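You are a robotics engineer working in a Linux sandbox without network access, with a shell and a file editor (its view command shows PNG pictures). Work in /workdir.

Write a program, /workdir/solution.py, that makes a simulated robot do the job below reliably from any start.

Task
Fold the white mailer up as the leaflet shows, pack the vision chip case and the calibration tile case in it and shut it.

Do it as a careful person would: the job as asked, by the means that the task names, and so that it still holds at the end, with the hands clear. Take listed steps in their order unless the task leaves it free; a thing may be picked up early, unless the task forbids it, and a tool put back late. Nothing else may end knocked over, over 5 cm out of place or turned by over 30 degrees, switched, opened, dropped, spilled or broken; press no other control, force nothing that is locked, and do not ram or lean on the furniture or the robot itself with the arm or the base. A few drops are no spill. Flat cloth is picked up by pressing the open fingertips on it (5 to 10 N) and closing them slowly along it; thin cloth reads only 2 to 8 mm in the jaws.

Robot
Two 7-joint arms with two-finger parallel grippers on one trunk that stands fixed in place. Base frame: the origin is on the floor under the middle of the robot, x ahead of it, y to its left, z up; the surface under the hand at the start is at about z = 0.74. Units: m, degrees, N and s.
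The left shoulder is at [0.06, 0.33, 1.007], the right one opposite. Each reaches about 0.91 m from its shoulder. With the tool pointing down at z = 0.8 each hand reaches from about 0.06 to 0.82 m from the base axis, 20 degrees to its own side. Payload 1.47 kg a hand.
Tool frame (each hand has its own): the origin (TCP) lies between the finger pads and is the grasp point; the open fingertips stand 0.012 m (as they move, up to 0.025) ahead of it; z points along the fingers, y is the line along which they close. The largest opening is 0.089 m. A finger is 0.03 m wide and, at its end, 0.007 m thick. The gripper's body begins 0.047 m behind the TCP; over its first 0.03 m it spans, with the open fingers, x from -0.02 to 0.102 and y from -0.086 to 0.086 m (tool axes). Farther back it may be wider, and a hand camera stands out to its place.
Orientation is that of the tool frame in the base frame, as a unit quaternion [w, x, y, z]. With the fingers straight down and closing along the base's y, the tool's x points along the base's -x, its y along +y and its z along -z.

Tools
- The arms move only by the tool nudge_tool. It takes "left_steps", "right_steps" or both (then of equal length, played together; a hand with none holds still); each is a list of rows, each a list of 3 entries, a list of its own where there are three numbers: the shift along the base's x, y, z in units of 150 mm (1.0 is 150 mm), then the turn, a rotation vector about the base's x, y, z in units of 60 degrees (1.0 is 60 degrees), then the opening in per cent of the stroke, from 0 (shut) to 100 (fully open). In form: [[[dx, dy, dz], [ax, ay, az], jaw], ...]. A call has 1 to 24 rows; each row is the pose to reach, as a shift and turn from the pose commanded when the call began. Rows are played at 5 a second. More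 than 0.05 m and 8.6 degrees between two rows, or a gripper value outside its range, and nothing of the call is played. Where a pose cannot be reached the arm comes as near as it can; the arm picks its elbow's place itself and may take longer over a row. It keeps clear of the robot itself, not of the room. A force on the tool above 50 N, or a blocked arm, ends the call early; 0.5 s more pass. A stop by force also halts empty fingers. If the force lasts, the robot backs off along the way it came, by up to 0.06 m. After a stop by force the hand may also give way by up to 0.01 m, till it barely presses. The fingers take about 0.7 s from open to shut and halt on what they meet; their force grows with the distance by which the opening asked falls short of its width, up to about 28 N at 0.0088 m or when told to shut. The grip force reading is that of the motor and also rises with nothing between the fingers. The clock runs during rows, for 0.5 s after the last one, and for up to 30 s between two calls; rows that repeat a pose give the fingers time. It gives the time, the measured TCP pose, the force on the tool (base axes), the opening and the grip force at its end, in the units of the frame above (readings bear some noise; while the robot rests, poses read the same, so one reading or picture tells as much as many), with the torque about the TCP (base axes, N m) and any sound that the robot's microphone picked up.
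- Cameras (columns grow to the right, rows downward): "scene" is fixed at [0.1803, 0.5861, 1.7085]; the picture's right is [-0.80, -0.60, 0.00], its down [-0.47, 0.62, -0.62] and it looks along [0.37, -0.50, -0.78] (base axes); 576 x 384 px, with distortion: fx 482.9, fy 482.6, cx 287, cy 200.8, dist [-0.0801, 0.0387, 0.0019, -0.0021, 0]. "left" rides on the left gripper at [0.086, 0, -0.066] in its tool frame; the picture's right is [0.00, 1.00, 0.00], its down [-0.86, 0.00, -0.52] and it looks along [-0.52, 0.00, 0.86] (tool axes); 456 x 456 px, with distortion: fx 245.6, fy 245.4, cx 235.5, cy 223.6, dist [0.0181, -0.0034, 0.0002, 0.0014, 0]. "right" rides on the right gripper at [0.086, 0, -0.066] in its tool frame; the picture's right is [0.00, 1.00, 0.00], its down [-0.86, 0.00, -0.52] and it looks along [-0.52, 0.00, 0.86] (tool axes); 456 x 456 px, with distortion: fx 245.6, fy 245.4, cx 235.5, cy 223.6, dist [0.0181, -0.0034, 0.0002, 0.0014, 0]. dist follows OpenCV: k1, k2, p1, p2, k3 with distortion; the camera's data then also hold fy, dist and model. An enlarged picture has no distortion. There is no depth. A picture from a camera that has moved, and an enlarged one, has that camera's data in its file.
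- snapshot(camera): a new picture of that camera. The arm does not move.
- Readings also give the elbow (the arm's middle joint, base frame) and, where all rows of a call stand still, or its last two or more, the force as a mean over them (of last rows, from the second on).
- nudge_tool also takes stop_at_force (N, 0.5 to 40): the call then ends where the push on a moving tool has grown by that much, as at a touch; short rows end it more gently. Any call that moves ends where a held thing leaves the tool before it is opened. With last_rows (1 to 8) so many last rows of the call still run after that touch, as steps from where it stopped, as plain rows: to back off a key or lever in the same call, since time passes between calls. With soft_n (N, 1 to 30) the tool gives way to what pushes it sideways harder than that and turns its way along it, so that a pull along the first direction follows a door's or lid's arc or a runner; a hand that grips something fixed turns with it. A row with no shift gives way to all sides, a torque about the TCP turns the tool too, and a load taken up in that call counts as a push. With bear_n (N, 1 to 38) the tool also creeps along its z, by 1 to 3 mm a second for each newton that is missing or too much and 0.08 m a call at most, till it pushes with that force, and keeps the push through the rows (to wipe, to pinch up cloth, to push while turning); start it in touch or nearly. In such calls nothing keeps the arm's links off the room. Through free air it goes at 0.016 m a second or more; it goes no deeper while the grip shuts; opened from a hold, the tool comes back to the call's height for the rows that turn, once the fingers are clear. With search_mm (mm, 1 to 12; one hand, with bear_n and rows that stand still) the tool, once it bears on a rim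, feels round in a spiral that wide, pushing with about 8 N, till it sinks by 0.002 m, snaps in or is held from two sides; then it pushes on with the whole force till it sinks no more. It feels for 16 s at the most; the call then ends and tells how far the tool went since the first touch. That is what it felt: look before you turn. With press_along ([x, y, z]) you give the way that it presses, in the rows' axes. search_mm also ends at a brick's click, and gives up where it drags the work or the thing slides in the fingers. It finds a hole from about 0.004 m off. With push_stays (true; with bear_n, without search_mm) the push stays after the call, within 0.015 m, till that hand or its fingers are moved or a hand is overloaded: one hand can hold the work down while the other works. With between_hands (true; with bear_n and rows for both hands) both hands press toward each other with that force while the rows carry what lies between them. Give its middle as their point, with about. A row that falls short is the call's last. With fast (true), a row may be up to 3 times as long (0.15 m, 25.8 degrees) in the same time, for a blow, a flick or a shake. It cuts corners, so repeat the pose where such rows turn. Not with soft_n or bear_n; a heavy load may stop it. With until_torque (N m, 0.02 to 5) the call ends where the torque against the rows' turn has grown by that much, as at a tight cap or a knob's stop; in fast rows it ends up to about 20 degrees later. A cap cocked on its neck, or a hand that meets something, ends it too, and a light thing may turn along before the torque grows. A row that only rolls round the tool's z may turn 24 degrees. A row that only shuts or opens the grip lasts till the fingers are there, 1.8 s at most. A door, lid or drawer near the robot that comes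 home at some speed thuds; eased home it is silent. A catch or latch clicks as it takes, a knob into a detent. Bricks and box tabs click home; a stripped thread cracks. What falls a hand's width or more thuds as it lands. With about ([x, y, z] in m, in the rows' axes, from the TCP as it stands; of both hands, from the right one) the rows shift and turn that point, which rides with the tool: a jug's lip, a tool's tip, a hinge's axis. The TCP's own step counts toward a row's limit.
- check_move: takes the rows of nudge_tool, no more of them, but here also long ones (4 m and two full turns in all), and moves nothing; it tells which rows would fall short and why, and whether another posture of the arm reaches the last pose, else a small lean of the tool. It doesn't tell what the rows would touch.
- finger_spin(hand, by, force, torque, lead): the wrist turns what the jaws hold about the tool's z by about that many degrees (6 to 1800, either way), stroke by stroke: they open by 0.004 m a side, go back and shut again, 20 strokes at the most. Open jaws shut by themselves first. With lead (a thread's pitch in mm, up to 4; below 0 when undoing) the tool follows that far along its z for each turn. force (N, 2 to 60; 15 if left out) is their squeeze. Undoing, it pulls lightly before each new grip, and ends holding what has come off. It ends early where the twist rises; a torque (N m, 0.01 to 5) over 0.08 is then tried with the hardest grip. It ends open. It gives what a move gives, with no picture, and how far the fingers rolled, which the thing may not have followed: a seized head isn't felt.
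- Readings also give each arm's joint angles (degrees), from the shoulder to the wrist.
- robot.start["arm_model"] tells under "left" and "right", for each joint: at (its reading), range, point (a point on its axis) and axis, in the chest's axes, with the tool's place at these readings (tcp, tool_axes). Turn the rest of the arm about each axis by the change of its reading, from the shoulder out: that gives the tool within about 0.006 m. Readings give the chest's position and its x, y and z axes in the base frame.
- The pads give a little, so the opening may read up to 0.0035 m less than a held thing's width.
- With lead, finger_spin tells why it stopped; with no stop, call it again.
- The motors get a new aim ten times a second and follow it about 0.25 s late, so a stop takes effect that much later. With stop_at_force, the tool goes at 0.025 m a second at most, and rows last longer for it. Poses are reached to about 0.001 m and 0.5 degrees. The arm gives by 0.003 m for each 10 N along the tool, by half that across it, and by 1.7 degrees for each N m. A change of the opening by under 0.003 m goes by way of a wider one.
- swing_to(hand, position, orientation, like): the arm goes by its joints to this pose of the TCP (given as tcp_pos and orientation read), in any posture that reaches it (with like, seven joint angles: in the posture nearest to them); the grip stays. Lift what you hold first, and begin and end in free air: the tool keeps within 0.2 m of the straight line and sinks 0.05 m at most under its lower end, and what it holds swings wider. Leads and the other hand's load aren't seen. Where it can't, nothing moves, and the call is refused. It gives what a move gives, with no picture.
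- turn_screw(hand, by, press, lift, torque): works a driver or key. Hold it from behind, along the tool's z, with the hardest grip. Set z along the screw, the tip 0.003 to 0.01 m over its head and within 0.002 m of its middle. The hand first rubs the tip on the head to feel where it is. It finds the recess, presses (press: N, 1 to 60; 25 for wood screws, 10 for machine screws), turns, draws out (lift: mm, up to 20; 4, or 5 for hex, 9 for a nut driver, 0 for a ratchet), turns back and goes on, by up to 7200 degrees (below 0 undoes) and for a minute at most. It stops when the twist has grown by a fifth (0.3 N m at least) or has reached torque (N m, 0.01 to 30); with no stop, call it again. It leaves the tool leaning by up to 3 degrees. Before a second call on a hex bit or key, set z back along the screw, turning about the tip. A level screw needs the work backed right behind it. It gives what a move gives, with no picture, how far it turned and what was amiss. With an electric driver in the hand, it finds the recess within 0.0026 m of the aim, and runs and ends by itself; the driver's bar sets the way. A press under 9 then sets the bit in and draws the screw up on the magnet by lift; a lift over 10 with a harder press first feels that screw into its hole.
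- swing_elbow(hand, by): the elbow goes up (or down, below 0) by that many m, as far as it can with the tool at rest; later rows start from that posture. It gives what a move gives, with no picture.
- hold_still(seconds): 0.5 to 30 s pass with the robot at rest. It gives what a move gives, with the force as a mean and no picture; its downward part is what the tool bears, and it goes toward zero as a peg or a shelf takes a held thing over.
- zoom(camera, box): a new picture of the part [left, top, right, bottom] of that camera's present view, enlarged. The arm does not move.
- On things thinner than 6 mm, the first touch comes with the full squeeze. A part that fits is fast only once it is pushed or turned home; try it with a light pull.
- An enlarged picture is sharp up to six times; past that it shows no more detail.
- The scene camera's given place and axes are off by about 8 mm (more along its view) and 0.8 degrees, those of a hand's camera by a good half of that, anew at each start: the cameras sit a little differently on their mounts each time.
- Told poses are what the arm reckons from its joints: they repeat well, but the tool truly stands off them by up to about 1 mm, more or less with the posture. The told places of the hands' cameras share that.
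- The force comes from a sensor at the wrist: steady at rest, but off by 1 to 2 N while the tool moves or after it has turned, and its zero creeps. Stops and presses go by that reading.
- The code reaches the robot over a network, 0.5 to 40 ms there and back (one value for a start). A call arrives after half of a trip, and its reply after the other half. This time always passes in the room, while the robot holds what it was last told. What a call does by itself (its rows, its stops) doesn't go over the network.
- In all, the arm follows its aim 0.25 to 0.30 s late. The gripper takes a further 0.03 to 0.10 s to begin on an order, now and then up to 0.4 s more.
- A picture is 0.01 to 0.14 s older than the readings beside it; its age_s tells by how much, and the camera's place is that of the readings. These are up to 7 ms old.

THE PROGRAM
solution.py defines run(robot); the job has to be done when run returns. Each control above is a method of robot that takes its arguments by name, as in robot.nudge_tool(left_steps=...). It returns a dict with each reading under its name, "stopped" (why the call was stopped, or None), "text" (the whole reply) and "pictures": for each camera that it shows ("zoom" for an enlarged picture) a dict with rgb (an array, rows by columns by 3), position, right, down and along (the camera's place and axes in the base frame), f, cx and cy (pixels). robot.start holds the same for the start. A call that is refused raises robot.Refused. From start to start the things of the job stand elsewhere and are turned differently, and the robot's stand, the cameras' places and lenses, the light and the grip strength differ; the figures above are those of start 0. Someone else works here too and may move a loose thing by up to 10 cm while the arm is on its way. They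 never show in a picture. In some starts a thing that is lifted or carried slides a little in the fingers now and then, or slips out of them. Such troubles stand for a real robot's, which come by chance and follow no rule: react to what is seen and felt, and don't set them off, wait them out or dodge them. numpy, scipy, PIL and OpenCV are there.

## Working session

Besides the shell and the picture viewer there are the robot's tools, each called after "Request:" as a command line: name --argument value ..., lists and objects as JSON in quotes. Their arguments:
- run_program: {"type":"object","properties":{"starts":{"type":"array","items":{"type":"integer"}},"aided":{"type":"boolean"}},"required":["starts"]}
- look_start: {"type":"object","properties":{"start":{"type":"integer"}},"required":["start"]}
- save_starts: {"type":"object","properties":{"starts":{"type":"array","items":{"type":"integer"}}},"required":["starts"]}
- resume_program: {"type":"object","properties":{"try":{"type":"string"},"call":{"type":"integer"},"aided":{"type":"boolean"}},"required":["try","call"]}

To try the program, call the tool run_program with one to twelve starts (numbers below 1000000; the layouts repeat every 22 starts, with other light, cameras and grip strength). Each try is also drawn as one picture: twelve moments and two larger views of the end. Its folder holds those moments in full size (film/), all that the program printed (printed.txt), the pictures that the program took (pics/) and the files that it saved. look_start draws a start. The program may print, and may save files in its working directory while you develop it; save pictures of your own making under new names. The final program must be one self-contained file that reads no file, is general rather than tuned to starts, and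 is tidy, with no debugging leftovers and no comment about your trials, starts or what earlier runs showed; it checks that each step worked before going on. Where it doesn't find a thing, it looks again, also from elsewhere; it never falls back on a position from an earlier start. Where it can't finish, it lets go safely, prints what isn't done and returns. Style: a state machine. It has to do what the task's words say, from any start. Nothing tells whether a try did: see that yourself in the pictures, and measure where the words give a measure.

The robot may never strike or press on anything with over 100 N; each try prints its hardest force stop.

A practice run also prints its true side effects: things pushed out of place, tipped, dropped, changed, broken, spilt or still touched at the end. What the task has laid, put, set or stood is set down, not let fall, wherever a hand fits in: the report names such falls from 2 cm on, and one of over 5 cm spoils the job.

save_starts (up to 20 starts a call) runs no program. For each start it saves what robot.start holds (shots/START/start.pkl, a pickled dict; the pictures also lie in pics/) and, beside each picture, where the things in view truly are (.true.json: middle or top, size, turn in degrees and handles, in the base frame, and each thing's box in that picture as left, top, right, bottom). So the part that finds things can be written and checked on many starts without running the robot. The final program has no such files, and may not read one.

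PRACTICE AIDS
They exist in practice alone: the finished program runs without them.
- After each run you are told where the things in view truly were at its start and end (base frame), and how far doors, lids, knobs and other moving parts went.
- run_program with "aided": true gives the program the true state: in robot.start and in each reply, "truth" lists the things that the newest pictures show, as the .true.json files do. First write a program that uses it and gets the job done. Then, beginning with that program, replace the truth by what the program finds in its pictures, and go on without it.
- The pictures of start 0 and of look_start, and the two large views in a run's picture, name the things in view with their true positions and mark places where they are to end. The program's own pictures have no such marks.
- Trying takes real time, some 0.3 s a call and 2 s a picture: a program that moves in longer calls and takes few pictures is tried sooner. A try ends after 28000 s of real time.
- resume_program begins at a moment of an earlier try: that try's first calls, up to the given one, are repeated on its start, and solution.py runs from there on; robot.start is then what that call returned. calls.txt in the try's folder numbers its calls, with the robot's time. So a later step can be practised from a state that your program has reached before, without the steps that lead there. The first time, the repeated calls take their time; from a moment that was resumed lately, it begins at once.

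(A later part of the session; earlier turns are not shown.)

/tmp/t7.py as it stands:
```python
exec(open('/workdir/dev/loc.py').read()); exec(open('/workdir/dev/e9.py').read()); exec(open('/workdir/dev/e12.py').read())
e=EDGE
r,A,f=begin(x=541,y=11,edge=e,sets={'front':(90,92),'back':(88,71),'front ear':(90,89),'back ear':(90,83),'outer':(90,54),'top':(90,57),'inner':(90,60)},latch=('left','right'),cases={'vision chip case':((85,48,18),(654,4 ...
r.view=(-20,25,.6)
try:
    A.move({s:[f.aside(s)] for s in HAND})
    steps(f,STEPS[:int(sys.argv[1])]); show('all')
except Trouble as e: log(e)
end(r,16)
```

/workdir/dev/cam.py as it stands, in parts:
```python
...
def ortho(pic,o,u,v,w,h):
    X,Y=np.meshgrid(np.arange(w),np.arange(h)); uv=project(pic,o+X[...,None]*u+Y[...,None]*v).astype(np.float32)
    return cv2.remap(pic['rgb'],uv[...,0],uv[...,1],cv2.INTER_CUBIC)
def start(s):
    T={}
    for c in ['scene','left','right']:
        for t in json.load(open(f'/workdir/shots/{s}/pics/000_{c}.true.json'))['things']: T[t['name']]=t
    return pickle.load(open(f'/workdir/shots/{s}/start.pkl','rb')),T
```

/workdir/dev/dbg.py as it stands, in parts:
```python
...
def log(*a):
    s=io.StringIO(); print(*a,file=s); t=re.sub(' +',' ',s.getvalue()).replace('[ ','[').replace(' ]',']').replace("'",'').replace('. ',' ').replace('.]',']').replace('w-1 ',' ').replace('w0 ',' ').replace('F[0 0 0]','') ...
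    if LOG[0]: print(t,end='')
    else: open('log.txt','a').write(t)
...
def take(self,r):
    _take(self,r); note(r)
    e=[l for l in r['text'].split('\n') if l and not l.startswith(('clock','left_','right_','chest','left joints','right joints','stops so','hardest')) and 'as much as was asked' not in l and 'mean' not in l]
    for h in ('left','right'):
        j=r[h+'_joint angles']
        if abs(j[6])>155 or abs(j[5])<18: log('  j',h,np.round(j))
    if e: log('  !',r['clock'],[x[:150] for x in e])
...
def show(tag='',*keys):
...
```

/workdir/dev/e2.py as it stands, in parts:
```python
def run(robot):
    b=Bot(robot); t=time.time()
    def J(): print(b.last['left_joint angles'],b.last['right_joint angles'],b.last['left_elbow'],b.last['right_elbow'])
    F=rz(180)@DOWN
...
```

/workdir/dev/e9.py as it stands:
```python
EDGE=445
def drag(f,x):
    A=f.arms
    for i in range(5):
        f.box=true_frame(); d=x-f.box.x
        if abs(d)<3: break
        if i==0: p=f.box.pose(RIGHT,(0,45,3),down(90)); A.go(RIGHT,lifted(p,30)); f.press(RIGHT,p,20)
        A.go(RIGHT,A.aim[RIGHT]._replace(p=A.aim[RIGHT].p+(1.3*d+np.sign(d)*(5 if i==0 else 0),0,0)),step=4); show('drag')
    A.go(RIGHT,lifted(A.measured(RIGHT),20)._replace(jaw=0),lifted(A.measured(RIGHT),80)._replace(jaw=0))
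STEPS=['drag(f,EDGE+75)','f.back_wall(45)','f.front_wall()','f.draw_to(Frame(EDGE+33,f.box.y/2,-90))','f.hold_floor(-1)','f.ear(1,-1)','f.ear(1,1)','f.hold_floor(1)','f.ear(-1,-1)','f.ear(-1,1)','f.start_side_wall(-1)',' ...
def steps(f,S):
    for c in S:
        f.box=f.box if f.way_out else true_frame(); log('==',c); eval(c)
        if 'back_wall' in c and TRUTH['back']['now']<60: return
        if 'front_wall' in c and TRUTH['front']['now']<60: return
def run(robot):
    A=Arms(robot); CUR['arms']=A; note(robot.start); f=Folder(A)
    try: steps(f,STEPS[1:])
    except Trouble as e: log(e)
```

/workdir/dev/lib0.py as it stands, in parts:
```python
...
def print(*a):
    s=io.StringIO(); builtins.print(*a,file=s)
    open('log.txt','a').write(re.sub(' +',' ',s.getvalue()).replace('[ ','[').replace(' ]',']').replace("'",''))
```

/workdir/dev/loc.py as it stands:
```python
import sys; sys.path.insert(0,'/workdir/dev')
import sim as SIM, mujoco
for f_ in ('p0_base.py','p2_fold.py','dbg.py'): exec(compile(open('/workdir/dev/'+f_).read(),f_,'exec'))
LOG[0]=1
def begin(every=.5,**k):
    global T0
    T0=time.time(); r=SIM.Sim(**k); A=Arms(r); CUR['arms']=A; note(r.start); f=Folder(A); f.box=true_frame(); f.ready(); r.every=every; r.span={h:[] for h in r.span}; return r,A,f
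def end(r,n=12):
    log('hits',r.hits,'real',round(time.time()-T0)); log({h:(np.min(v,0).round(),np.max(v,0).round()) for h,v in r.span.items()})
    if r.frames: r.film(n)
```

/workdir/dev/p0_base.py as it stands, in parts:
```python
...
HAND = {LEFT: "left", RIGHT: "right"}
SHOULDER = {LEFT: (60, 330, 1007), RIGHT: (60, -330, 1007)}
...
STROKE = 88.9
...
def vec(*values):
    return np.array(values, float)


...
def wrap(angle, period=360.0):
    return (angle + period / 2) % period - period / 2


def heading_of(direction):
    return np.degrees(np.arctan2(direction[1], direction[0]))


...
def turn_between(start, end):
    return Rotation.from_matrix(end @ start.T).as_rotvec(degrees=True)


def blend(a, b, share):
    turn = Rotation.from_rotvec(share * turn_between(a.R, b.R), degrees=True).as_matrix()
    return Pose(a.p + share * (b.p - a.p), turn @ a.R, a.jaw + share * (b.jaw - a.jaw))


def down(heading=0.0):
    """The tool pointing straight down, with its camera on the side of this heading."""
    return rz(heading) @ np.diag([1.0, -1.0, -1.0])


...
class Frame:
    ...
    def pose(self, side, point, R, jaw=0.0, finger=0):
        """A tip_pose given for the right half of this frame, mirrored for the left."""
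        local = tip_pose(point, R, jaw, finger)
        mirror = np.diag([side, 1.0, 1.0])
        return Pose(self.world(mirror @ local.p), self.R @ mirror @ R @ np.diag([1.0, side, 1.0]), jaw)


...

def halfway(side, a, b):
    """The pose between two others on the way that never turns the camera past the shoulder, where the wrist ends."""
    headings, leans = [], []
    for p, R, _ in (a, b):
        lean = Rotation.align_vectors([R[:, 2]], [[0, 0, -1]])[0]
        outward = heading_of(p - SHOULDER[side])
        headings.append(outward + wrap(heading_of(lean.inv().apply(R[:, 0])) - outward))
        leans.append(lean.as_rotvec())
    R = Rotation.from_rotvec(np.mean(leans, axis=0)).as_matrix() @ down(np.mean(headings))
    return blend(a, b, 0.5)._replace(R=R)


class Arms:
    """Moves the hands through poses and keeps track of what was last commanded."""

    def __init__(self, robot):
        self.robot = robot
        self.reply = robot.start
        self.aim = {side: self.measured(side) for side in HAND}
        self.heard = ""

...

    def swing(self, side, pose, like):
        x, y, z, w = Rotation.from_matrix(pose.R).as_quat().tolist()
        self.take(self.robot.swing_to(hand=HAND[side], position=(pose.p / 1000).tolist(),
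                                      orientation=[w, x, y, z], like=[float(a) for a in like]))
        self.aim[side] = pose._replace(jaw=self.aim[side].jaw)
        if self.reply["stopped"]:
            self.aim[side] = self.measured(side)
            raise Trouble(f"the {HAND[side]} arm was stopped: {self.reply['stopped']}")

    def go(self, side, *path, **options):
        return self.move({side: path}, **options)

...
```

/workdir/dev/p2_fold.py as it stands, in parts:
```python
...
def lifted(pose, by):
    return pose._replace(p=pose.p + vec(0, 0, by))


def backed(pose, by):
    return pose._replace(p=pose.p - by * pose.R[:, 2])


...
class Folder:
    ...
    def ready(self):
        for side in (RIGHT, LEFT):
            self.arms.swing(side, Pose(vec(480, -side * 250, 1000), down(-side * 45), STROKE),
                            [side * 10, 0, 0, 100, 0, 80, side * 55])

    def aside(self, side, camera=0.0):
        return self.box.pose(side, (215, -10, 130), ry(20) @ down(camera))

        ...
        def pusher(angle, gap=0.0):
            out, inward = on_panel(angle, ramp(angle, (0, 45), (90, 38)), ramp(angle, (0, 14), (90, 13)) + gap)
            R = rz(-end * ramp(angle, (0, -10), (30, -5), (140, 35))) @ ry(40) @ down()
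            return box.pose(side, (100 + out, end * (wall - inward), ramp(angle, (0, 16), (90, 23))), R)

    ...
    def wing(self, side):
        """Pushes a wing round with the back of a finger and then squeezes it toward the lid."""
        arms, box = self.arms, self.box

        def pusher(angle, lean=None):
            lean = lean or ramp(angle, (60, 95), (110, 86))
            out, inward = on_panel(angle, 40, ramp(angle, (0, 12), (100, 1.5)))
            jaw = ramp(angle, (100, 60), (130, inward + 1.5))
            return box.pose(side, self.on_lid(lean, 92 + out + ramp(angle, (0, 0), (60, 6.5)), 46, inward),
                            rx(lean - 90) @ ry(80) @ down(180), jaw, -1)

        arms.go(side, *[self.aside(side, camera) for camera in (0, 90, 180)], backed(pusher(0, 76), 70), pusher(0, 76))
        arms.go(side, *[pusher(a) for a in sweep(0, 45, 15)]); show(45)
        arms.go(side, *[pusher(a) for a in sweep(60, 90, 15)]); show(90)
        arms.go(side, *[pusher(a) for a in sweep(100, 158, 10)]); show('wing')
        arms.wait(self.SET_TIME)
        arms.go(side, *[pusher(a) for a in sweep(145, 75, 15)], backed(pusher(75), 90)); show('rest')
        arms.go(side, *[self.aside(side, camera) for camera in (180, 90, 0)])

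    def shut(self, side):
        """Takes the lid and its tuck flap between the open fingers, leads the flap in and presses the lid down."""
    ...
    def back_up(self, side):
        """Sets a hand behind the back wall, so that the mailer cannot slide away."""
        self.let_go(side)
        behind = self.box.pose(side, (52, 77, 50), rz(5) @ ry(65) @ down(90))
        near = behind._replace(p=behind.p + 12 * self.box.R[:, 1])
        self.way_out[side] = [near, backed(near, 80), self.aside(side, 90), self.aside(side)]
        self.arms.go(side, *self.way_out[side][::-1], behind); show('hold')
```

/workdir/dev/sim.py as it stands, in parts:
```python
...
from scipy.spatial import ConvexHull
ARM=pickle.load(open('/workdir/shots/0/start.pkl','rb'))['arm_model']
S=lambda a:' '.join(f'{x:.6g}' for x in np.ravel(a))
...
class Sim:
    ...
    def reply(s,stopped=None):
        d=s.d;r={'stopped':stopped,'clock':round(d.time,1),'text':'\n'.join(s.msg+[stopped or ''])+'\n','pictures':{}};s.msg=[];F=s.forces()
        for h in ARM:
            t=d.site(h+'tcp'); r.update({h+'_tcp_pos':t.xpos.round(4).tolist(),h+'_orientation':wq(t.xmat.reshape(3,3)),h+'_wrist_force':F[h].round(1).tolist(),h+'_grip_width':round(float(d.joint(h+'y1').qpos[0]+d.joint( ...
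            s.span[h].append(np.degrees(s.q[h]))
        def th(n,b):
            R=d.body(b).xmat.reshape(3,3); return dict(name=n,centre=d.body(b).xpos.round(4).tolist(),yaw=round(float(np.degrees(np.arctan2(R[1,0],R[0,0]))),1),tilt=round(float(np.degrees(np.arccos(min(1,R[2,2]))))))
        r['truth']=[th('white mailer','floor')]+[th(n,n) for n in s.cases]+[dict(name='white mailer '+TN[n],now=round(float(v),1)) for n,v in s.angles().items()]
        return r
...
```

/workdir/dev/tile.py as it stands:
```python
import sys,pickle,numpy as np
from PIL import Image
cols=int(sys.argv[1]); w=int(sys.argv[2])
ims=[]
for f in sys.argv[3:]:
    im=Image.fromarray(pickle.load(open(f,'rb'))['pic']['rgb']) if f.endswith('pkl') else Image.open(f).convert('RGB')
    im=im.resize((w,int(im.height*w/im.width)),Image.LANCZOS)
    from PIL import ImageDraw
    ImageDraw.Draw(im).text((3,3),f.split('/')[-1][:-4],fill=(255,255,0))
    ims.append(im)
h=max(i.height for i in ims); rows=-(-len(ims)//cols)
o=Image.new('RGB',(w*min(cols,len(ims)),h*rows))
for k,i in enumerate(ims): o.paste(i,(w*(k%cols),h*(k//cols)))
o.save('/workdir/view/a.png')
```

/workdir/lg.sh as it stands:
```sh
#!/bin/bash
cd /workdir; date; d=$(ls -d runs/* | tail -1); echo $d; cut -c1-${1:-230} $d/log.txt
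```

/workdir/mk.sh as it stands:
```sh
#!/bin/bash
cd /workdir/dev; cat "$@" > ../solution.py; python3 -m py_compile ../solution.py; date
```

```bash
cd /workdir && ./lg.sh 170
```

```text
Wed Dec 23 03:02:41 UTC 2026
runs/026_start8
== f.ready()
== pack(f,1,calibration tile case,52)
140 [0.701, -0.238, 0.749]
70 [0.701, -0.238, 0.749]
30 [0.693, -0.173, 0.749]
0 [0.69, -0.153, 0.749]
grip 297.3 l[-236 -62 236] F[-0 1.1 2] r[183 160 12]w15 F[2 -3.5 10.2] @538,13,-91 back=84 front=90? lbe=90 li=92 lo=90 lt=87 rbe=90 ri=92 ro=90 rt=87
missed
140 [0.708, -0.131, 0.749]
70 [0.708, -0.131, 0.749]
30 [0.708, -0.131, 0.749]
0 [0.708, -0.131, 0.749]
grip 306.4 l[-236 -62 236] F[-0 1.1 2.1] r[141 173 8]w52 F[1 -0.3 -1] @538,13,-91 
over 311.3 l[-236 -62 236] F[-0 1.1 2.1] r[35 2 16]w52 F[0.4 -0.3 -1.1] @538,13,-91 
put 312.5 l[-236 -62 236] F[0.1 1.2 2] r[35 2 9]w52 F[0.3 -0.1 -0.8] @538,13,-91 
open 314.6 l[-236 -62 236] F[0.2 1 1.9] r[35 2 12]w58 F[0.2 -0.1 -0.3] @538,13,-91 
out 321.3 l[-236 -62 236] F[-0 1.4 2.2] r[215 -10 130] F[1.7 -1.1 -0.1] @538,13,-91 
calibration tile case [35 1.6 12] 179.0
== pack(f,-1,vision chip case,48)
140 [0.654, 0.415, 0.749]
70 [0.654, 0.415, 0.749]
30 [0.654, 0.415, 0.749]
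0 [0.654, 0.415, 0.749]
grip 330.4 l[-404 109 7]w48 F[0.1 0.5 0.4] r[215 -10 130] F[1.6 -0.8 0] @538,13,-91 
over 334.4 l[-35 2 16]w48 F[0.2 -0.3 -0.7] r[215 -10 130] F[1.2 -0.8 0.1] @538,13,-91 
put 335.5 l[-35 2 9]w48 F[0.1 0 -0.6] r[215 -10 130] F[1.5 -0.9 0] @538,13,-91 
open 336.9 l[-35 2 11]w54 F[0 -0.1 -0.2] r[215 -10 130] F[1.4 -1.1 -0.1] @538,13,-91 
out 343.6 l[-215 -10 130] F[0.4 0.5 1.5] r[215 -10 130] F[1.6 -0.7 -0.2] @538,13,-91 
vision chip case [-35 2.4 12] -1.0
== f.hold_front(1,Frame(EDGE+80,120,-90))
pinch 346.8 l[-214 -10 130] F[0.4 0.9 1.4] r[39 -59 31]w3 F[1.9 -1.1 0] @538,14,-91 
hold 349.7 l[-106 6 130] F[0.4 1 1.5] r[39 -59 31]w3 F[3.5 -2.7 7.5] @526,122,-90 
== f.tuck(-1)
pinch 353.6 l[-64 69 209]w3 F[0.6 1.7 1.7] r[39 -59 31]w3 F[2.7 -2.4 7.1] @526,122,-90 lid=5 tuck=-2
120 357.6 l[-64 36 162]w3 F[1.2 0.7 4.9] r[39 -59 31]w3 F[2 -0.8 6.7] @528,122,-91 tuck=118
rest 361.0 l[-179 11 213]w30 F[1.2 1 2.5] r[38 -59 31]w3 F[2.8 -1.7 8.1] @527,122,-90 lid=1
== f.wing(-1)
45 369.5 l[-126 58 109]w60 F[-0.8 2.5 2.4] r[39 -59 30]w3 F[2.6 -2.9 7.2] @525,124,-89 tilt1 back=91 lw=37 lid=6
90 370.6 l[-100 48 109]w60 F[-1.5 1.8 2.4] r[38 -60 31]w3 F[1.5 -1 5.6] @527,122,-90 tilt1 lw=84 lid=-0
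wing 373.1 l[-62 55 109]w18 F[0.4 -0.3 3] r[39 -59 30]w3 F[2.6 -0.7 6.8] @528,121,-91 lw=155 lid=-4 tuck=59
rest 382.0 l[-199 44 124]w60 F[0.5 1 2.9] r[39 -59 30]w3 F[3.9 -1 5.9] @527,122,-90 lw=91 lid=-1
== f.let_go()
== f.hold_front(-1)
pinch 391.6 l[-37 -59 32]w3 F[0.5 0.8 1.5] r[217 -10 130] F[1.4 -1 -0.1] @525,122,-90 
hold 392.6 l[-37 -59 31]w3 F[-2.5 -5.1 18.1] r[217 -11 130] F[1.4 -0.9 -0.1] @526,122,-90 
== f.wing(1)
 ! 396.4 [the right forearm leant on something, up to 38 N, stopped in row 17 (right hand): the arm was blocked; the commanded pose is now the measured one]
a move was stopped in row 17 (right hand): the arm was blocked; the commanded pose is now the measured one
```

View /workdir/runs/026_start8/film.png

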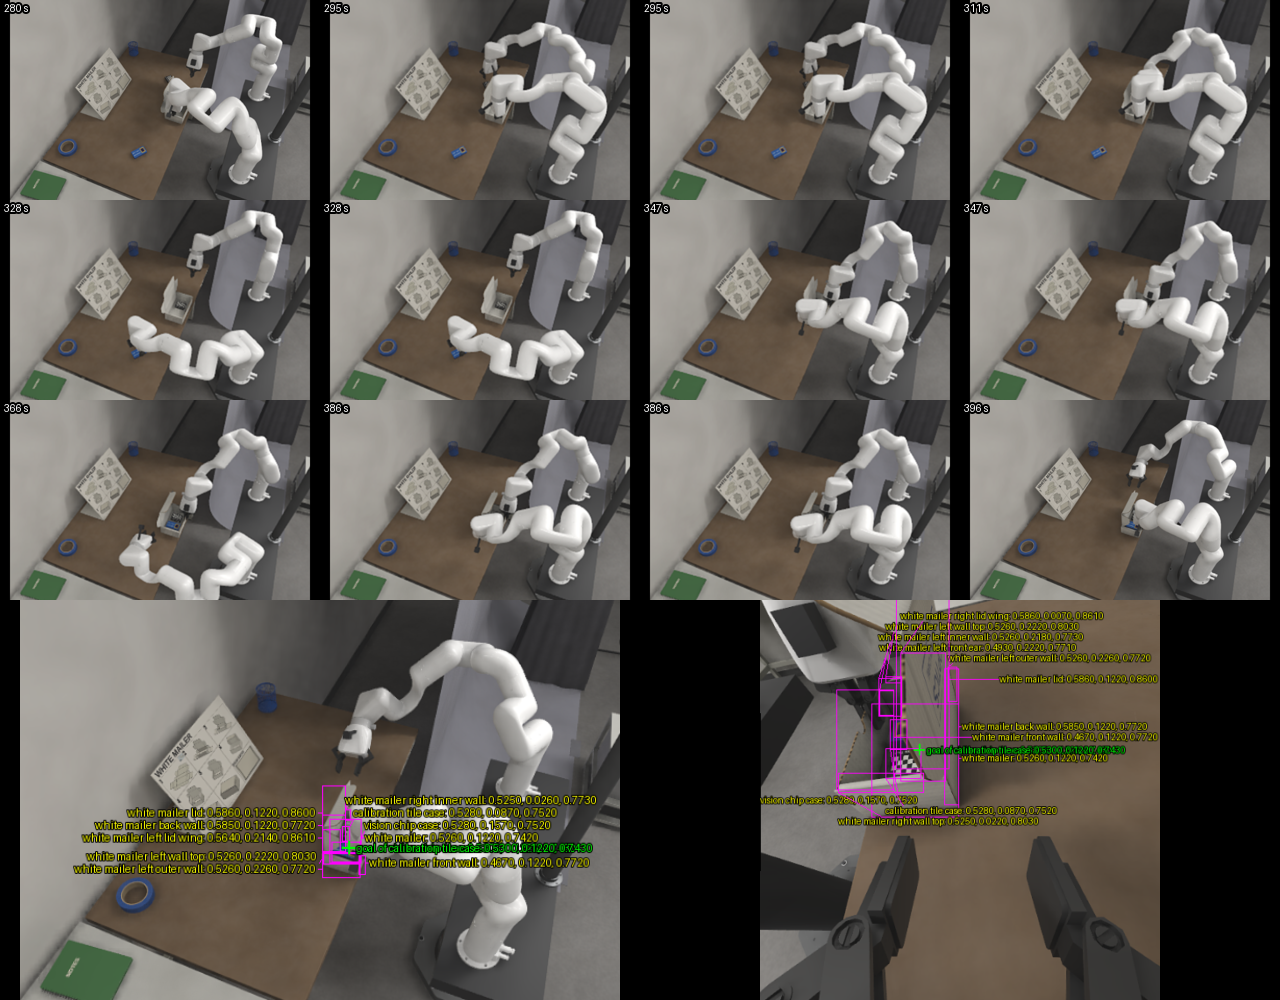

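```bash
cd /workdir && python3 - <<'E'
import json,glob
seen=set()
for s in range(20):
  for f in glob.glob(f'shots/{s}/pics/*.true.json'):
    d=json.load(open(f))
    L=d if isinstance(d,list) else d.get('things',d)
    for t in L:
        if 'mailer' not in t['name'] and 'case' not in t['name'] and (s,t['name']) not in seen and ('back' in t['name'] or s==8): seen.add((s,t['name'])); print(s,{k:v for k,v in t.items() if k!='box'})
E
cat dev/cam.py; python3 dev/tile.py 3 576 runs/026_start8/film/11*.png shots/8/pics/*scene.png shots/2/pics/*scene.png shots/5/pics/*scene.png shots/11/pics/*scene.png shots/14/pics/*scene.png
```

```text
import numpy as np,cv2,pickle,json
def project(pic,P):
    d=np.asarray(P,float)-pic['position']
    z=d@pic['along']; x=d@pic['right']/z; y=d@pic['down']/z
    k1,k2,p1,p2,k3=pic.get('dist',np.zeros(5)); r=np.minimum(x*x+y*y,2.5); g=1+r*(k1+r*(k2+r*k3))
    u=x*g+2*p1*x*y+p2*(r+2*x*x); v=y*g+p1*(r+2*y*y)+2*p2*x*y
    o=np.stack([pic['f']*u+pic['cx'],pic.get('fy',pic['f'])*v+pic['cy']],-1); o[z<0.01]=-1e4
    return o
def ray(pic,uv):
    K=np.array([[pic['f'],0,pic['cx']],[0,pic.get('fy',pic['f']),pic['cy']],[0,0,1]])
    n=cv2.undistortPoints(np.array(uv,float).reshape(-1,1,2),K,np.array(pic.get('dist',np.zeros(5)),float)).reshape(-1,2)
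    return n[:,:1]*pic['right']+n[:,1:]*pic['down']+pic['along']
def hit(pic,uv,z):
    d=ray(pic,uv); return pic['position']+d*((z-pic['position'][2])/d[:,2:])
def ortho(pic,o,u,v,w,h):
    X,Y=np.meshgrid(np.arange(w),np.arange(h)); uv=project(pic,o+X[...,None]*u+Y[...,None]*v).astype(np.float32)
    return cv2.remap(pic['rgb'],uv[...,0],uv[...,1],cv2.INTER_CUBIC)
def start(s):
    T={}
    for c in ['scene','left','right']:
        for t in json.load(open(f'/workdir/shots/{s}/pics/000_{c}.true.json'))['things']: T[t['name']]=t
    return pickle.load(open(f'/workdir/shots/{s}/start.pkl','rb')),T
```

View /workdir/view/a.png

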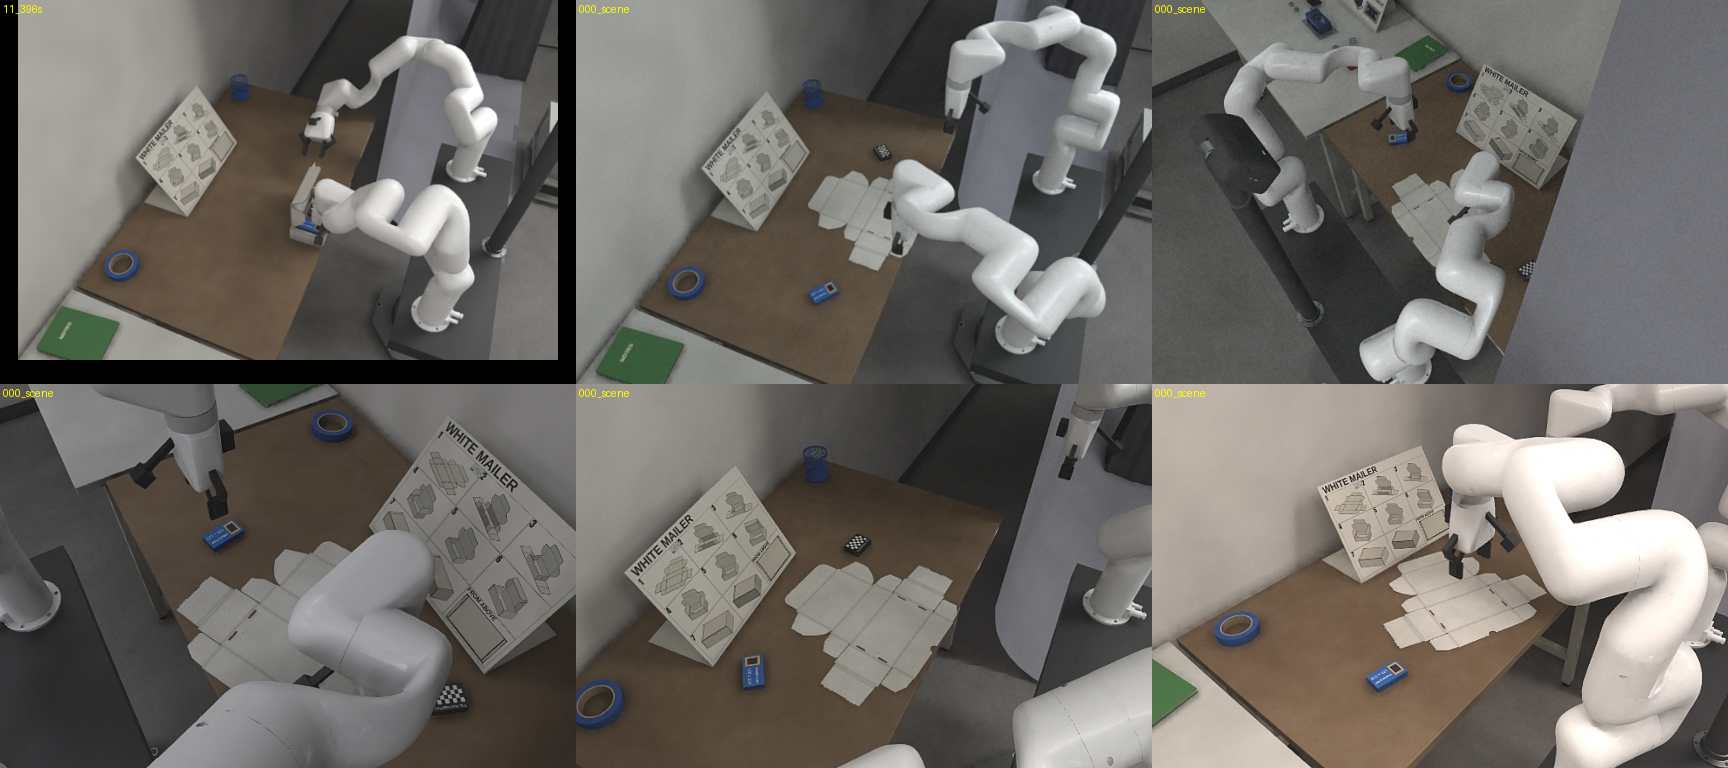

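```bash
cd /workdir && cat > /tmp/o.py <<'E'
import sys; sys.path.insert(0,'dev')
from cam import *
T=[]
for s in range(20):
    st,tr=start(s); o=np.array([1.25,.85,.74]); im=ortho(st['pictures']['scene'],o,np.array([0,-.005,0]),np.array([-.005,0,0]),340,230).copy()
    for y in (-.4,-.5,-.6,-.7,.5,.6,.7): u=int((.85-y)/.005); im[::3,u]=(255,255,0) if abs(y)==.6 else (0,255,255)
    cv2.putText(im,str(s),(3,14),0,.5,(255,0,0)); T.append(im)
    print(s,np.round(st['right_elbow'],2),np.round(st['right_tcp_pos'],2),np.round(st['right_joint angles']),np.round(st['left_elbow'],2),np.round(st['left_tcp_pos'],2),np.round(st['pictures']['scene']['position'],2))
cv2.imwrite('view/a.png',np.vstack([np.hstack(T[i:i+5]) for i in range(0,20,5)])[...,::-1])
E
python3 /tmp/o.py | sed 's/  */ /g'
```

```text
0 [ 0.08 -0.45 1.28] [ 0.42 -0.19 1.04] [ 82. -30. -49. 121. -22. 80. -138.] [0.05 0.3 1.3 ] [0.33 0.62 1.08] [0.18 0.59 1.71]
1 [ 0.07 -0.34 1.3 ] [ 0.44 -0.13 1.02] [ 47. -9. -18. 118. -3. 70. -150.] [0.01 0.51 1.24] [0.36 0.29 1.08] [0.49 0.74 1.46]
2 [ 0.09 -0.42 1.29] [ 0.43 -0.17 1.02] [ 83. -24. -51. 123. -19. 74. -140.] [0.07 0.45 1.28] [0.45 0.26 1.02] [-0.09 -0.71 2.25]
3 [ 0.3 -0.28 1.18] [ 0.46 -0.66 1.02] [ 25. 57. -103. 95. 56. 98. 104.] [0.07 0.47 1.27] [0.45 0.29 1. ] [-0.02 1. 1.57]
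4 [ 0.08 -0.45 1.28] [ 0.42 -0.2 1.07] [ 81. -30. -47. 118. -22. 84. -139.] [0.14 0.38 1.29] [0.45 0.66 1.08] [0.3 0.66 1.71]
5 [ 0.09 -0.4 1.29] [ 0.48 -0.23 0.98] [ 80. -17. -61. 124. -17. 66. -153.] [0.05 0.35 1.3 ] [0.43 0.17 1.02] [ 0.25 -0.42 1.61]
6 [ 0.04 -0.5 1.25] [ 0.39 -0.26 1.07] [ 73. -43. -41. 125. -26. 90. -140.] [0.05 0.3 1.3 ] [0.38 0.57 1.07] [0.23 0.76 2.03]
7 [-0.04 -0.24 1.27] [ 0.26 -0.55 1.02] [-45. -37. -3. 140. -2. 76. 133.] [0.08 0.33 1.3 ] [0.45 0.12 1.05] [0.1 0.6 1.48]
8 [ 0.09 -0.41 1.29] [ 0.44 -0.16 1.06] [ 86. -22. -50. 114. -18. 81. -140.] [0.06 0.48 1.26] [0.45 0.29 0.99] [0.24 1.09 2.11]
9 [ 0.09 -0.43 1.29] [ 0.43 -0.17 1.08] [ 84. -26. -48. 113. -19. 84. -140.] [0. 0.44 1.28] [0.39 0.25 1.08] [-0.35 1.51 2.23]
10 [ 0.07 -0.47 1.27] [ 0.41 -0.22 1.05] [ 79. -35. -46. 123. -24. 84. -139.] [0.08 0.33 1.3 ] [0.45 0.12 1.01] [0.47 0.72 1.33]
11 [-0.03 -0.24 1.27] [ 0.28 -0.53 1. ] [-44. -36. 1. 144. 1. 73. 136.] [0.04 0.32 1.3 ] [0.35 0.6 1.01] [0.25 0.7 1.72]
12 [-0.03 -0.23 1.27] [ 0.28 -0.53 1.05] [-48. -37. 4. 135. 2. 82. 135.] [0.07 0.41 1.29] [0.45 0.22 1.06] [0. 1.23 1.81]
13 [ 0.07 -0.47 1.27] [ 0.41 -0.21 1.03] [ 79. -33. -48. 126. -24. 79. -138.] [0.15 0.36 1.29] [0.49 0.62 1.01] [0.2 0.12 1.94]
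14 [ 0.09 -0.46 1.27] [ 0.49 -0.34 0.99] [ 81. -29. -71. 120. -29. 73. -158.] [0.08 0.32 1.3 ] [0.45 0.1 1.02] [-0.04 0.8 1.58]
15 [ 0.09 -0.44 1.28] [ 0.43 -0.18 1.02] [ 82. -27. -50. 123. -21. 76. -139.] [0.05 0.3 1.3 ] [0.35 0.61 1.06] [0.43 0.9 1.52]
16 [ 0.16 -0.43 1.27] [ 0.53 -0.23 0.99] [ -68. 28. 92. 109. -29. 74. -146.] [0.2 0.45 1.25] [0.58 0.27 0.98] [ 0.48 -0.25 1.72]
17 [ 0.1 -0.41 1.29] [ 0.44 -0.15 1.06] [ 86. -21. -51. 113. -16. 80. -140.] [0.14 0.51 1.23] [0.54 0.34 0.98] [ 0.17 -0.62 1.35]
18 [-0.03 -0.23 1.28] [ 0.27 -0.53 1.08] [-48. -36. 3. 130. 2. 86. 135.] [0.03 0.37 1.3 ] [0.42 0.2 1.05] [0.32 0.74 1.47]
19 [ 0.18 -0.47 1.24] [ 0.56 -0.28 1. ] [ 113. -37. -88. 104. -37. 80. -147.] [0.04 0.4 1.3 ] [0.37 0.13 1.08] [0.09 0.77 1.78]
```

View /workdir/view/a.png

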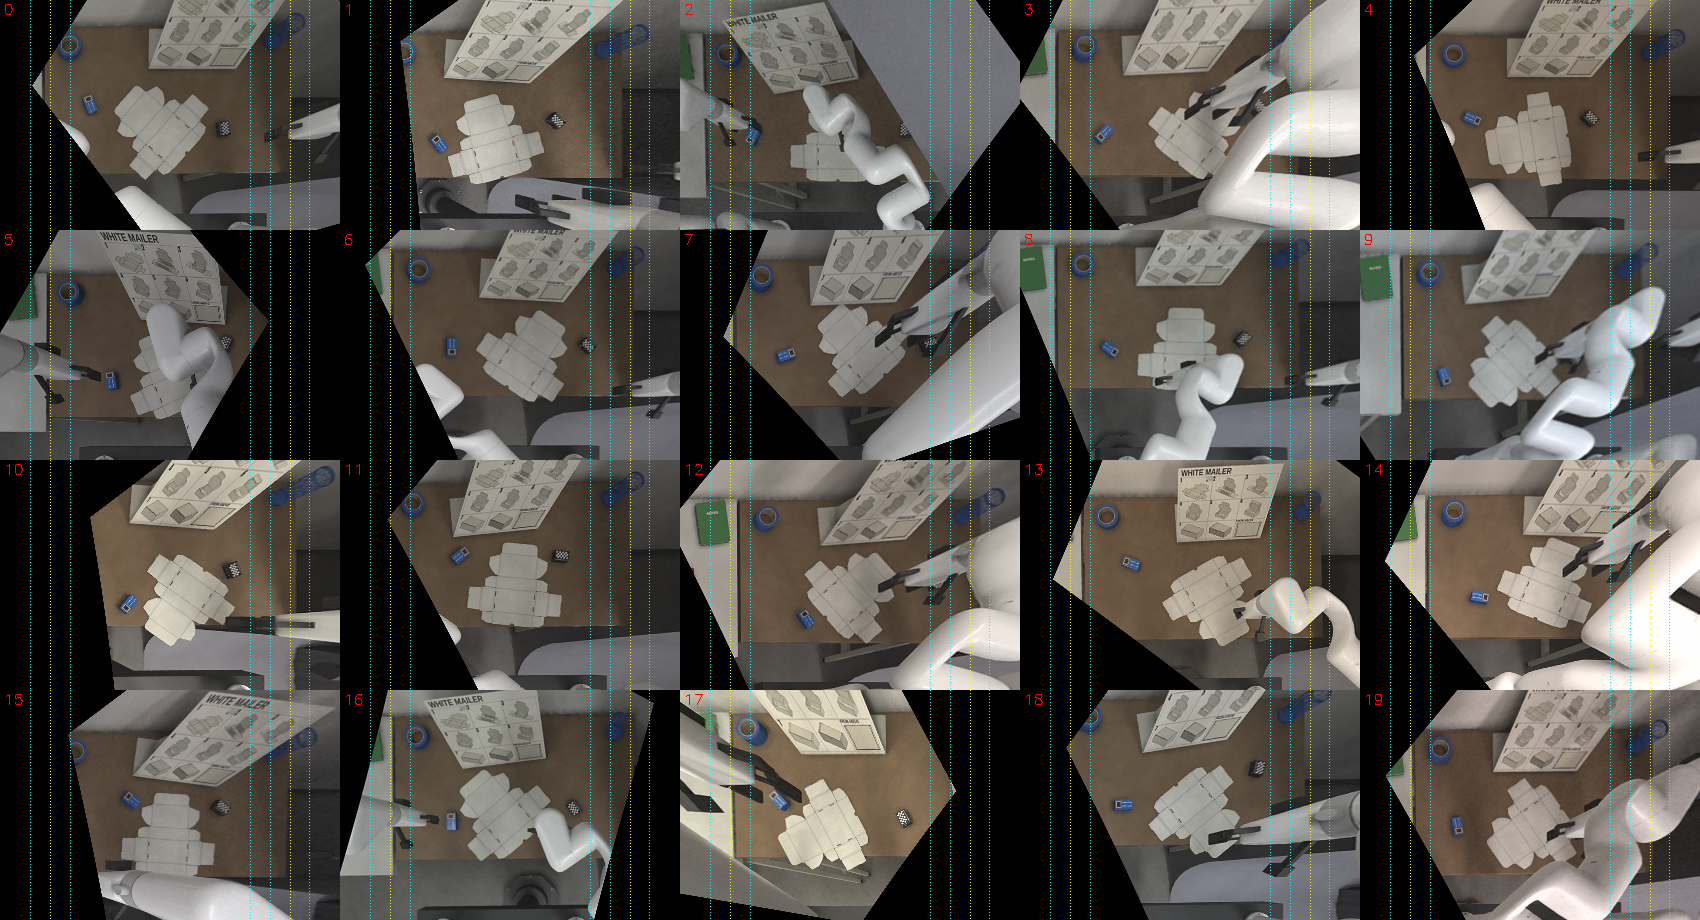

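```bash
cd /workdir && python3 - <<'E'
s=open('dev/p0_base.py').read()
i=s.index("def halfway"); j=s.index("class Arms")
s=s[:i]+'''def lean_and_twist(side, pose):
    """A tool's lean from the vertical, its bearing from the shoulder and its camera's turn from that."""
    lean = Rotation.align_vectors([pose.R[:, 2]], [[0, 0, -1]])[0]
    bearing = heading_of(pose.p - SHOULDER[side])
    return lean.as_rotvec(), bearing, wrap(heading_of(lean.inv().apply(pose.R[:, 0])) - bearing)


def halfway(side, a, b):
    """The pose between two others on the way that never turns the camera past the shoulder, where the wrist ends."""
    lean, bearing, twist = ((p + q) / 2 for p, q in zip(lean_and_twist(side, a), lean_and_twist(side, b)))
    return blend(a, b, 0.5)._replace(R=Rotation.from_rotvec(lean).as_matrix() @ down(bearing + twist))


def upright_posture(model, side, pose):
    """The joint angles that reach a pose with the elbow straight up."""
    _, bearing, twist = lean_and_twist(side, pose)
    angles = vec(bearing, 20, 0, 100, 0, 60, -twist)
    for _ in range(60):
        R, shift, joints = np.eye(3), vec(0, 0, SHOULDER[side][2]), []
        for point, axis, turn in zip(model["point"], model["axis"], angles - model["at"]):
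            point, axis = R @ vec(*point) * 1000 + shift, R @ axis
            joints.append((point, axis))
            about = Rotation.from_rotvec(axis * turn, degrees=True).as_matrix()
            R, shift = about @ R, about @ (shift - point) + point
        tcp = R @ vec(*model["tcp"]) * 1000 + shift
        effect = np.array([[*np.cross(axis, tcp - point) / 300, *axis] for point, axis in joints]).T
        effect[:, 2] = 0
        error = np.r_[np.degrees(pose.p - tcp) / 300, turn_between(R @ np.transpose(model["tool_axes"]), pose.R)]
        step = np.linalg.solve(effect.T @ effect + 1e-3 * np.eye(7), effect.T @ error)
        angles += step / max(1, abs(step).max() / 15)
    return np.clip(angles, *np.transpose(model["range"]))


'''+s[j:]
s=s.replace("def swing(self, side, pose, like):\n","def swing(self, side, pose):\n        \"\"\"Takes a hand through free air to a pose, and its arm to the posture with the elbow up.\"\"\"\n        like = upright_posture(self.robot.start[\"arm_model\"][HAND[side]], side, pose)\n").replace("like=[float(a) for a in like]","like=like.tolist()")
open('dev/p0_base.py','w').write(s)
s=open('dev/p2_fold.py').read()
s=s.replace("""down(-side * 45), STROKE),
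                            [side * 10, 0, 0, 100, 0, 80, side * 55])""","down(-side * 45), STROKE))")
s=s.replace("        arms.go(side, *[self.aside(side, camera) for camera in (0, 90, 180)], backed(pusher(0, 76), 70), pusher(0, 76))","""        arms.go(side, self.aside(side), self.aside(side, 180))
        arms.swing(side, lifted(backed(pusher(0, 76), 80), 20)); show('swung')
        arms.go(side, backed(pusher(0, 76), 40), pusher(0, 76))""")
s=s.replace("        arms.go(side, *[self.aside(side, camera) for camera in (180, 90, 0)])\n\n    def shut","        arms.swing(side, self.aside(side, 180))\n        arms.go(side, self.aside(side))\n\n    def shut")
s=s.replace("""        self.arms.go(side, *self.way_out[side][::-1], behind); show('hold')""","""        self.arms.swing(side, backed(near, 170))
        self.arms.go(side, near, behind); show('hold')""")
open('dev/p2_fold.py','w').write(s)
s=open('dev/dbg.py').read()
s=s.replace("abs(j[5])<18: log('  j',h,np.round(j))","abs(j[5])<18 or abs(j[2])>120 or r.get(h+'_elbow',[0,0])[1]<-.42: log('  j',h,np.round(j),r.get(h+'_elbow'))")
s+='''
_init=Arms.__init__
def init(self,robot):
    if 'arm_model' not in robot.start: robot.start['arm_model']=ARM0
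    _init(self,robot)
Arms.__init__=init
'''
import pickle
s+='ARM0='+repr({h:{k:__import__('numpy').array(v).tolist() for k,v in m.items()} for h,m in pickle.load(open('shots/8/start.pkl','rb'))['arm_model'].items()})+'\n'
open('dev/dbg.py','w').write(s)
E
sed -i "s/^STEPS=\['f.ready()'.*'f.hold_front(-1)',/STEPS=['f.hold_front(-1)',/" dev/e12.py; sed -i 's/x=541,y=11/x=526,y=122/' /tmp/t7.py; python3 /tmp/t7.py 30 | cut -c1-250 | grep -v '^=='; grep -n "39[0-9]\.\|38[0-9]\." runs/026_start8/calls.txt
```

```text
pinch 10.1 l[-38 -59 32]w3 F[0 0.2 -0.2] r[215 -10 130]  @526,122,-90 back=84 front=90 lbe=90 lfe=90 li=90 lo=89 lt=90 rbe=90 rfe=90 ri=90 ro=89 rt=90
hold 11.0 l[-38 -59 32]w3 F[-3.3 -7.9 19.5] r[214 -15 130]  @530,121,-90 tilt1 
swung 16.2 l[-38 -59 31]w3 F[-2 -6.6 17.6] r[207 124 128]  @530,120,-90 tilt1 
45 19.0 l[-38 -59 31]w3 F[-1 -3.8 13.3] r[130 54 109]w60 F[1 2.3 -0.3] @531,120,-90 tilt2 back=92 lid=6 rw=40
90 20.1 l[-38 -60 31]w3 F[0.3 0.9 10.3] r[102 45 108]w60 F[2.2 0.4 -0.3] @532,120,-90 tilt1 lid=-0 rw=83
wing 22.0 l[-38 -59 31]w3 F[-2 -2.2 12.6] r[69 55 107]w18 F[6.1 0.9 0.2] @533,123,-89 back=89 rw=151
rest 30.3 l[-38 -60 32]w3 F[-1.5 -2.1 12.9] r[201 39 124]w60  @532,122,-90 back=87 rw=94
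hold 40.1 l[-38 -60 32]w3 F[-1.1 -1.8 12.5] r[53 73 52] F[0.1 2.3 1] @532,121,-90 tilt1 back=91
over 49.6 l[45 78 204]w58  r[53 76 50]  @527,122,-90 
bent 51.3 l[45 52 173]w42  r[53 76 50]  @527,122,-90 
24 53.0 l[45 25 159]w39 F[-3.1 -0 12.4] r[50 89 50]  @516,123,-92 lid=7 tuck=-3
50 54.9 l[46 -15 111]w40 F[0.1 -2.2 3.1] r[53 76 50] F[-0.6 1.1 -0.6] @528,122,-90 lw=-2 lid=48 tuck=1
in 57.2 l[47 -20 77]w64 F[-1.9 -9.3 13.9] r[52 76 51] F[-1.9 6.3 -2.3] @531,120,-90 tilt1 li=87 lt=93 lw=-10 lid=67 tuck=-8
free 58.1 l[46 -27 84]w88 F[-1.2 3.4 10.7] r[51 76 50] F[0.3 0.4 0.3] @528,121,-90 lid=63
90 59.4 l[46 -28 79]w89 F[-6.1 -8.4 25.6] r[51 77 50] F[-2.6 5.5 -2.4] @529,120,-90 tilt2 lw=-11 lid=72 tuck=-21
off 66.3 l[46 -17 89]w61 F[-1.5 2.9 15.2] r[53 86 50]  @516,120,-88 lw=-7 lid=60 tuck=-24
down 69.8 l[46 -13 87]w61 F[-4.2 -1.3 29] r[53 85 50]  @516,120,-88 tilt4 lw=-9 lid=66
set 75.8 l[46 -13 87]w61 F[-4.4 -1.3 29] r[52 86 50]  @516,120,-88 tilt4 
rest 76.9 l[45 16 140]w26 F[-0.2 1.8 4] r[51 127 50]  @476,121,-90 back=90 li=89 lt=91 lw=-0 lid=23 tuck=18
all 90.8 l[44 18 141]w25 F[-0.7 1.7 5.7] r[214 41 130]  @475,121,-90 back=89 front=90 lbe=90 lfe=90 li=89 lo=90 lt=90 lw=-0 lid=22 rbe=90 rfe=90 ri=89 ro=90 rt=91 rw=93 tuck=18
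hits {(left palm, tuck): (52.1, 50.3), (left link1, tuck): (54.5, 82.4)} real 18
{left: (([-1., 4., -10., 76., -17., 26., -87]), ([30., 30., 8., 138., 25., 78., 90])), right: (([-45., 9., -8., 84., 23., 44., -150]), ([29., 55., 53., 122., 80., 85., 93]))}
185:185 382.0 s nudge_tool
186:186 385.9 s nudge_tool
187:187 388.4 s nudge_tool
188:188 391.6 s nudge_tool
189:189 392.6 s nudge_tool
190:190 396.4 s nudge_tool
```

```bash
cd /workdir && ./mk.sh p0_base.py p2_fold.py dbg.py e9.py e12.py && python3 -c "import solution"
```

```text
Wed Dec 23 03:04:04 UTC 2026
```

Request:
resume_program --try "026_start8" --call 187 --aided true

```text
start 8: the program ran to its end; ended at 397 s after 5 calls; force stops 0; side effects: loan box front is still touched; picture: runs/027_start8/film.png
truly, at the start (base frame, m): white mailer middle [0.57, 0.041, 0.741], turned -92.0 degrees; vision chip case middle [0.654, 0.415, 0.749], turned 53.0 degrees; white mailer inside top [0.574, 0.041, 0.743], turned -92.0 degrees; calibration tile case middle [0.701, -0.238, 0.749], turned 135.0 degrees; white mailer left front ear middle [0.487, 0.17, 0.741], turned to -0.0 degrees (shut 90.0, open 0.0); white mailer left inner wall middle [0.578, 0.242, 0.741], turned to 0.0 degrees (shut 90.0, open 0.0); white mailer left wall top middle [0.576, 0.209, 0.741], turned to 0.0 degrees (shut 90.0, open 0.0); white mailer left outer wall middle [0.575, 0.175, 0.741], turned to -0.0 degrees (shut 90.0, open 0.0); white mailer right front ear middle [0.478, -0.082, 0.741], turned to -0.0 degrees (shut 90.0, open 0.0); white mailer right inner wall middle [0.563, -0.16, 0.741], turned to 0.0 degrees (shut 90.0, open 0.0); white mailer right wall top middle [0.565, -0.127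, 0.741], turned to 0.0 degrees (shut 90.0, open 0.0); white mailer right outer wall middle [0.566, -0.093, 0.741], turned to -0.0 degrees (shut 90.0, open 0.0); white mailer front wall middle [0.481, 0.044, 0.741], turned to -0.0 degrees (shut 90.0, open 0.0); white mailer left back ear middle [0.663, 0.164, 0.741], turned to 0.0 degrees (shut 90.0, open 0.0); white mailer right back ear middle [0.654, -0.088, 0.741], turned to 0.0 degrees (shut 90.0, open 0.0); white mailer back wall middle [0.66, 0.038, 0.741], turned to -0.0 degrees (shut 90.0, open 0.0)
truly, at the end (base frame, m): white mailer middle [0.539, 0.012, 0.742], turned -91.0 degrees; vision chip case middle [0.541, 0.047, 0.752], turned -1.0 degrees; calibration tile case middle [0.706, -0.21, 0.749], turned 134.0 degrees; white mailer front wall middle [0.48, 0.014, 0.772], turned to 90.2 degrees (shut 90.0, open 0.0); white mailer left wall top middle [0.541, 0.113, 0.803], turned to 86.8 degrees (shut 90.0, open 0.0); white mailer left inner wall middle [0.541, 0.109, 0.773], turned to 92.5 degrees (shut 90.0, open 0.0); white mailer left outer wall middle [0.541, 0.116, 0.772], turned to 89.5 degrees (shut 90.0, open 0.0); white mailer right lid wing middle [0.607, -0.104, 0.86], turned to 0.1 degrees (shut 90.0, open 0.0); white mailer left back ear middle [0.577, 0.112, 0.773], turned to 89.5 degrees (shut 90.0, open 0.0); white mailer back wall middle [0.601, 0.011, 0.772], turned to 84.1 degrees (shut 90.0, open 0.0); white mailer lid middle [0.61, 0.011, 0.859], turned to 0.4 degrees (shut 90.0, open 0.0); white mailer right inner wall middle [0.537, -0.084, 0.773], turned to 92.5 degrees (shut 90.0, open 0.0); white mailer right wall top middle [0.537, -0.088, 0.803], turned to 86.8 degrees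 (shut 90.0, open 0.0); white mailer right back ear middle [0.573, -0.089, 0.773], turned to 89.5 degrees (shut 90.0, open 0.0); white mailer right outer wall middle [0.537, -0.091, 0.772], turned to 89.5 degrees (shut 90.0, open 0.0); white mailer left lid wing middle [0.612, 0.125, 0.86], turned to -0.1 degrees (shut 90.0, open 0.0)
truly, parts that move: white mailer left front ear turns from 90 (shut) to 0 (open) degrees: -0 at the start, -0 to -0 on the way, -0 at the end; white mailer left inner wall turns from 90 (shut) to 0 (open) degrees: 0 at the start, 0 to 92.5 on the way, 92.5 at the end; white mailer left wall top turns from 90 (shut) to 0 (open) degrees: 0 at the start, 0 to 86.8 on the way, 86.8 at the end; white mailer left outer wall turns from 90 (shut) to 0 (open) degrees: -0 at the start, -0 to 89.5 on the way, 89.5 at the end; white mailer right front ear turns from 90 (shut) to 0 (open) degrees: -0 at the start, -0 to -0 on the way, -0 at the end; white mailer right inner wall turns from 90 (shut) to 0 (open) degrees: 0 at the start, 0 to 92.5 on the way, 92.5 at the end; white mailer right wall top turns from 90 (shut) to 0 (open) degrees: 0 at the start, 0 to 86.8 on the way, 86.8 at the end; white mailer right outer wall turns from 90 (shut) to 0 (open) degrees: -0 at the start, -0 to 89.5 on the way, 89.5 at the end
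```

```bash
cd /workdir && ./lg.sh 170
```

```text
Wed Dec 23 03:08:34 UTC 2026
runs/027_start8
== f.hold_front(-1)
pinch 385.7 l[-38 -59 32]w3 F[0.4 0.7 2.3] r[345 35 177] F[1.4 -0.8 -0.3] @539,13,-91 back=84 front=90 lbe=90 li=92 lo=90 lt=87 rbe=90 ri=92 ro=90 rt=87
hold 386.7 l[-37 -59 31]w3 F[-0.8 -2.4 13.6] r[345 35 177] F[1.1 -0.9 -0.3] @539,13,-91 
== f.wing(1)
 ! 396.6 [the right forearm leant on something, up to 66 N, stopped (right hand): the arm was blocked (forearm on something outside); the commanded pose is now the measur
the right arm was stopped: stopped (right hand): the arm was blocked (forearm on something outside); the commanded pose is now the measured one
```

```bash
cd /workdir && sed -i "s/^STEPS=\['f.hold_front(-1)',/STEPS=['f.ready()','f.arms.go(-1,Frame(525,150,-90).pose(-1,(215,-10,130),ry(20)@down()))','f.hold_front(1,Frame(EDGE+80,150,-90))','f.tuck(-1)','f.wing(-1)','f.let_go()','f.hold_front(-1)',/" dev/e12.py && ./mk.sh p0_base.py p2_fold.py dbg.py e9.py e12.py && python3 -c "import solution"
```

```text
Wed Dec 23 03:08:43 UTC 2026
```

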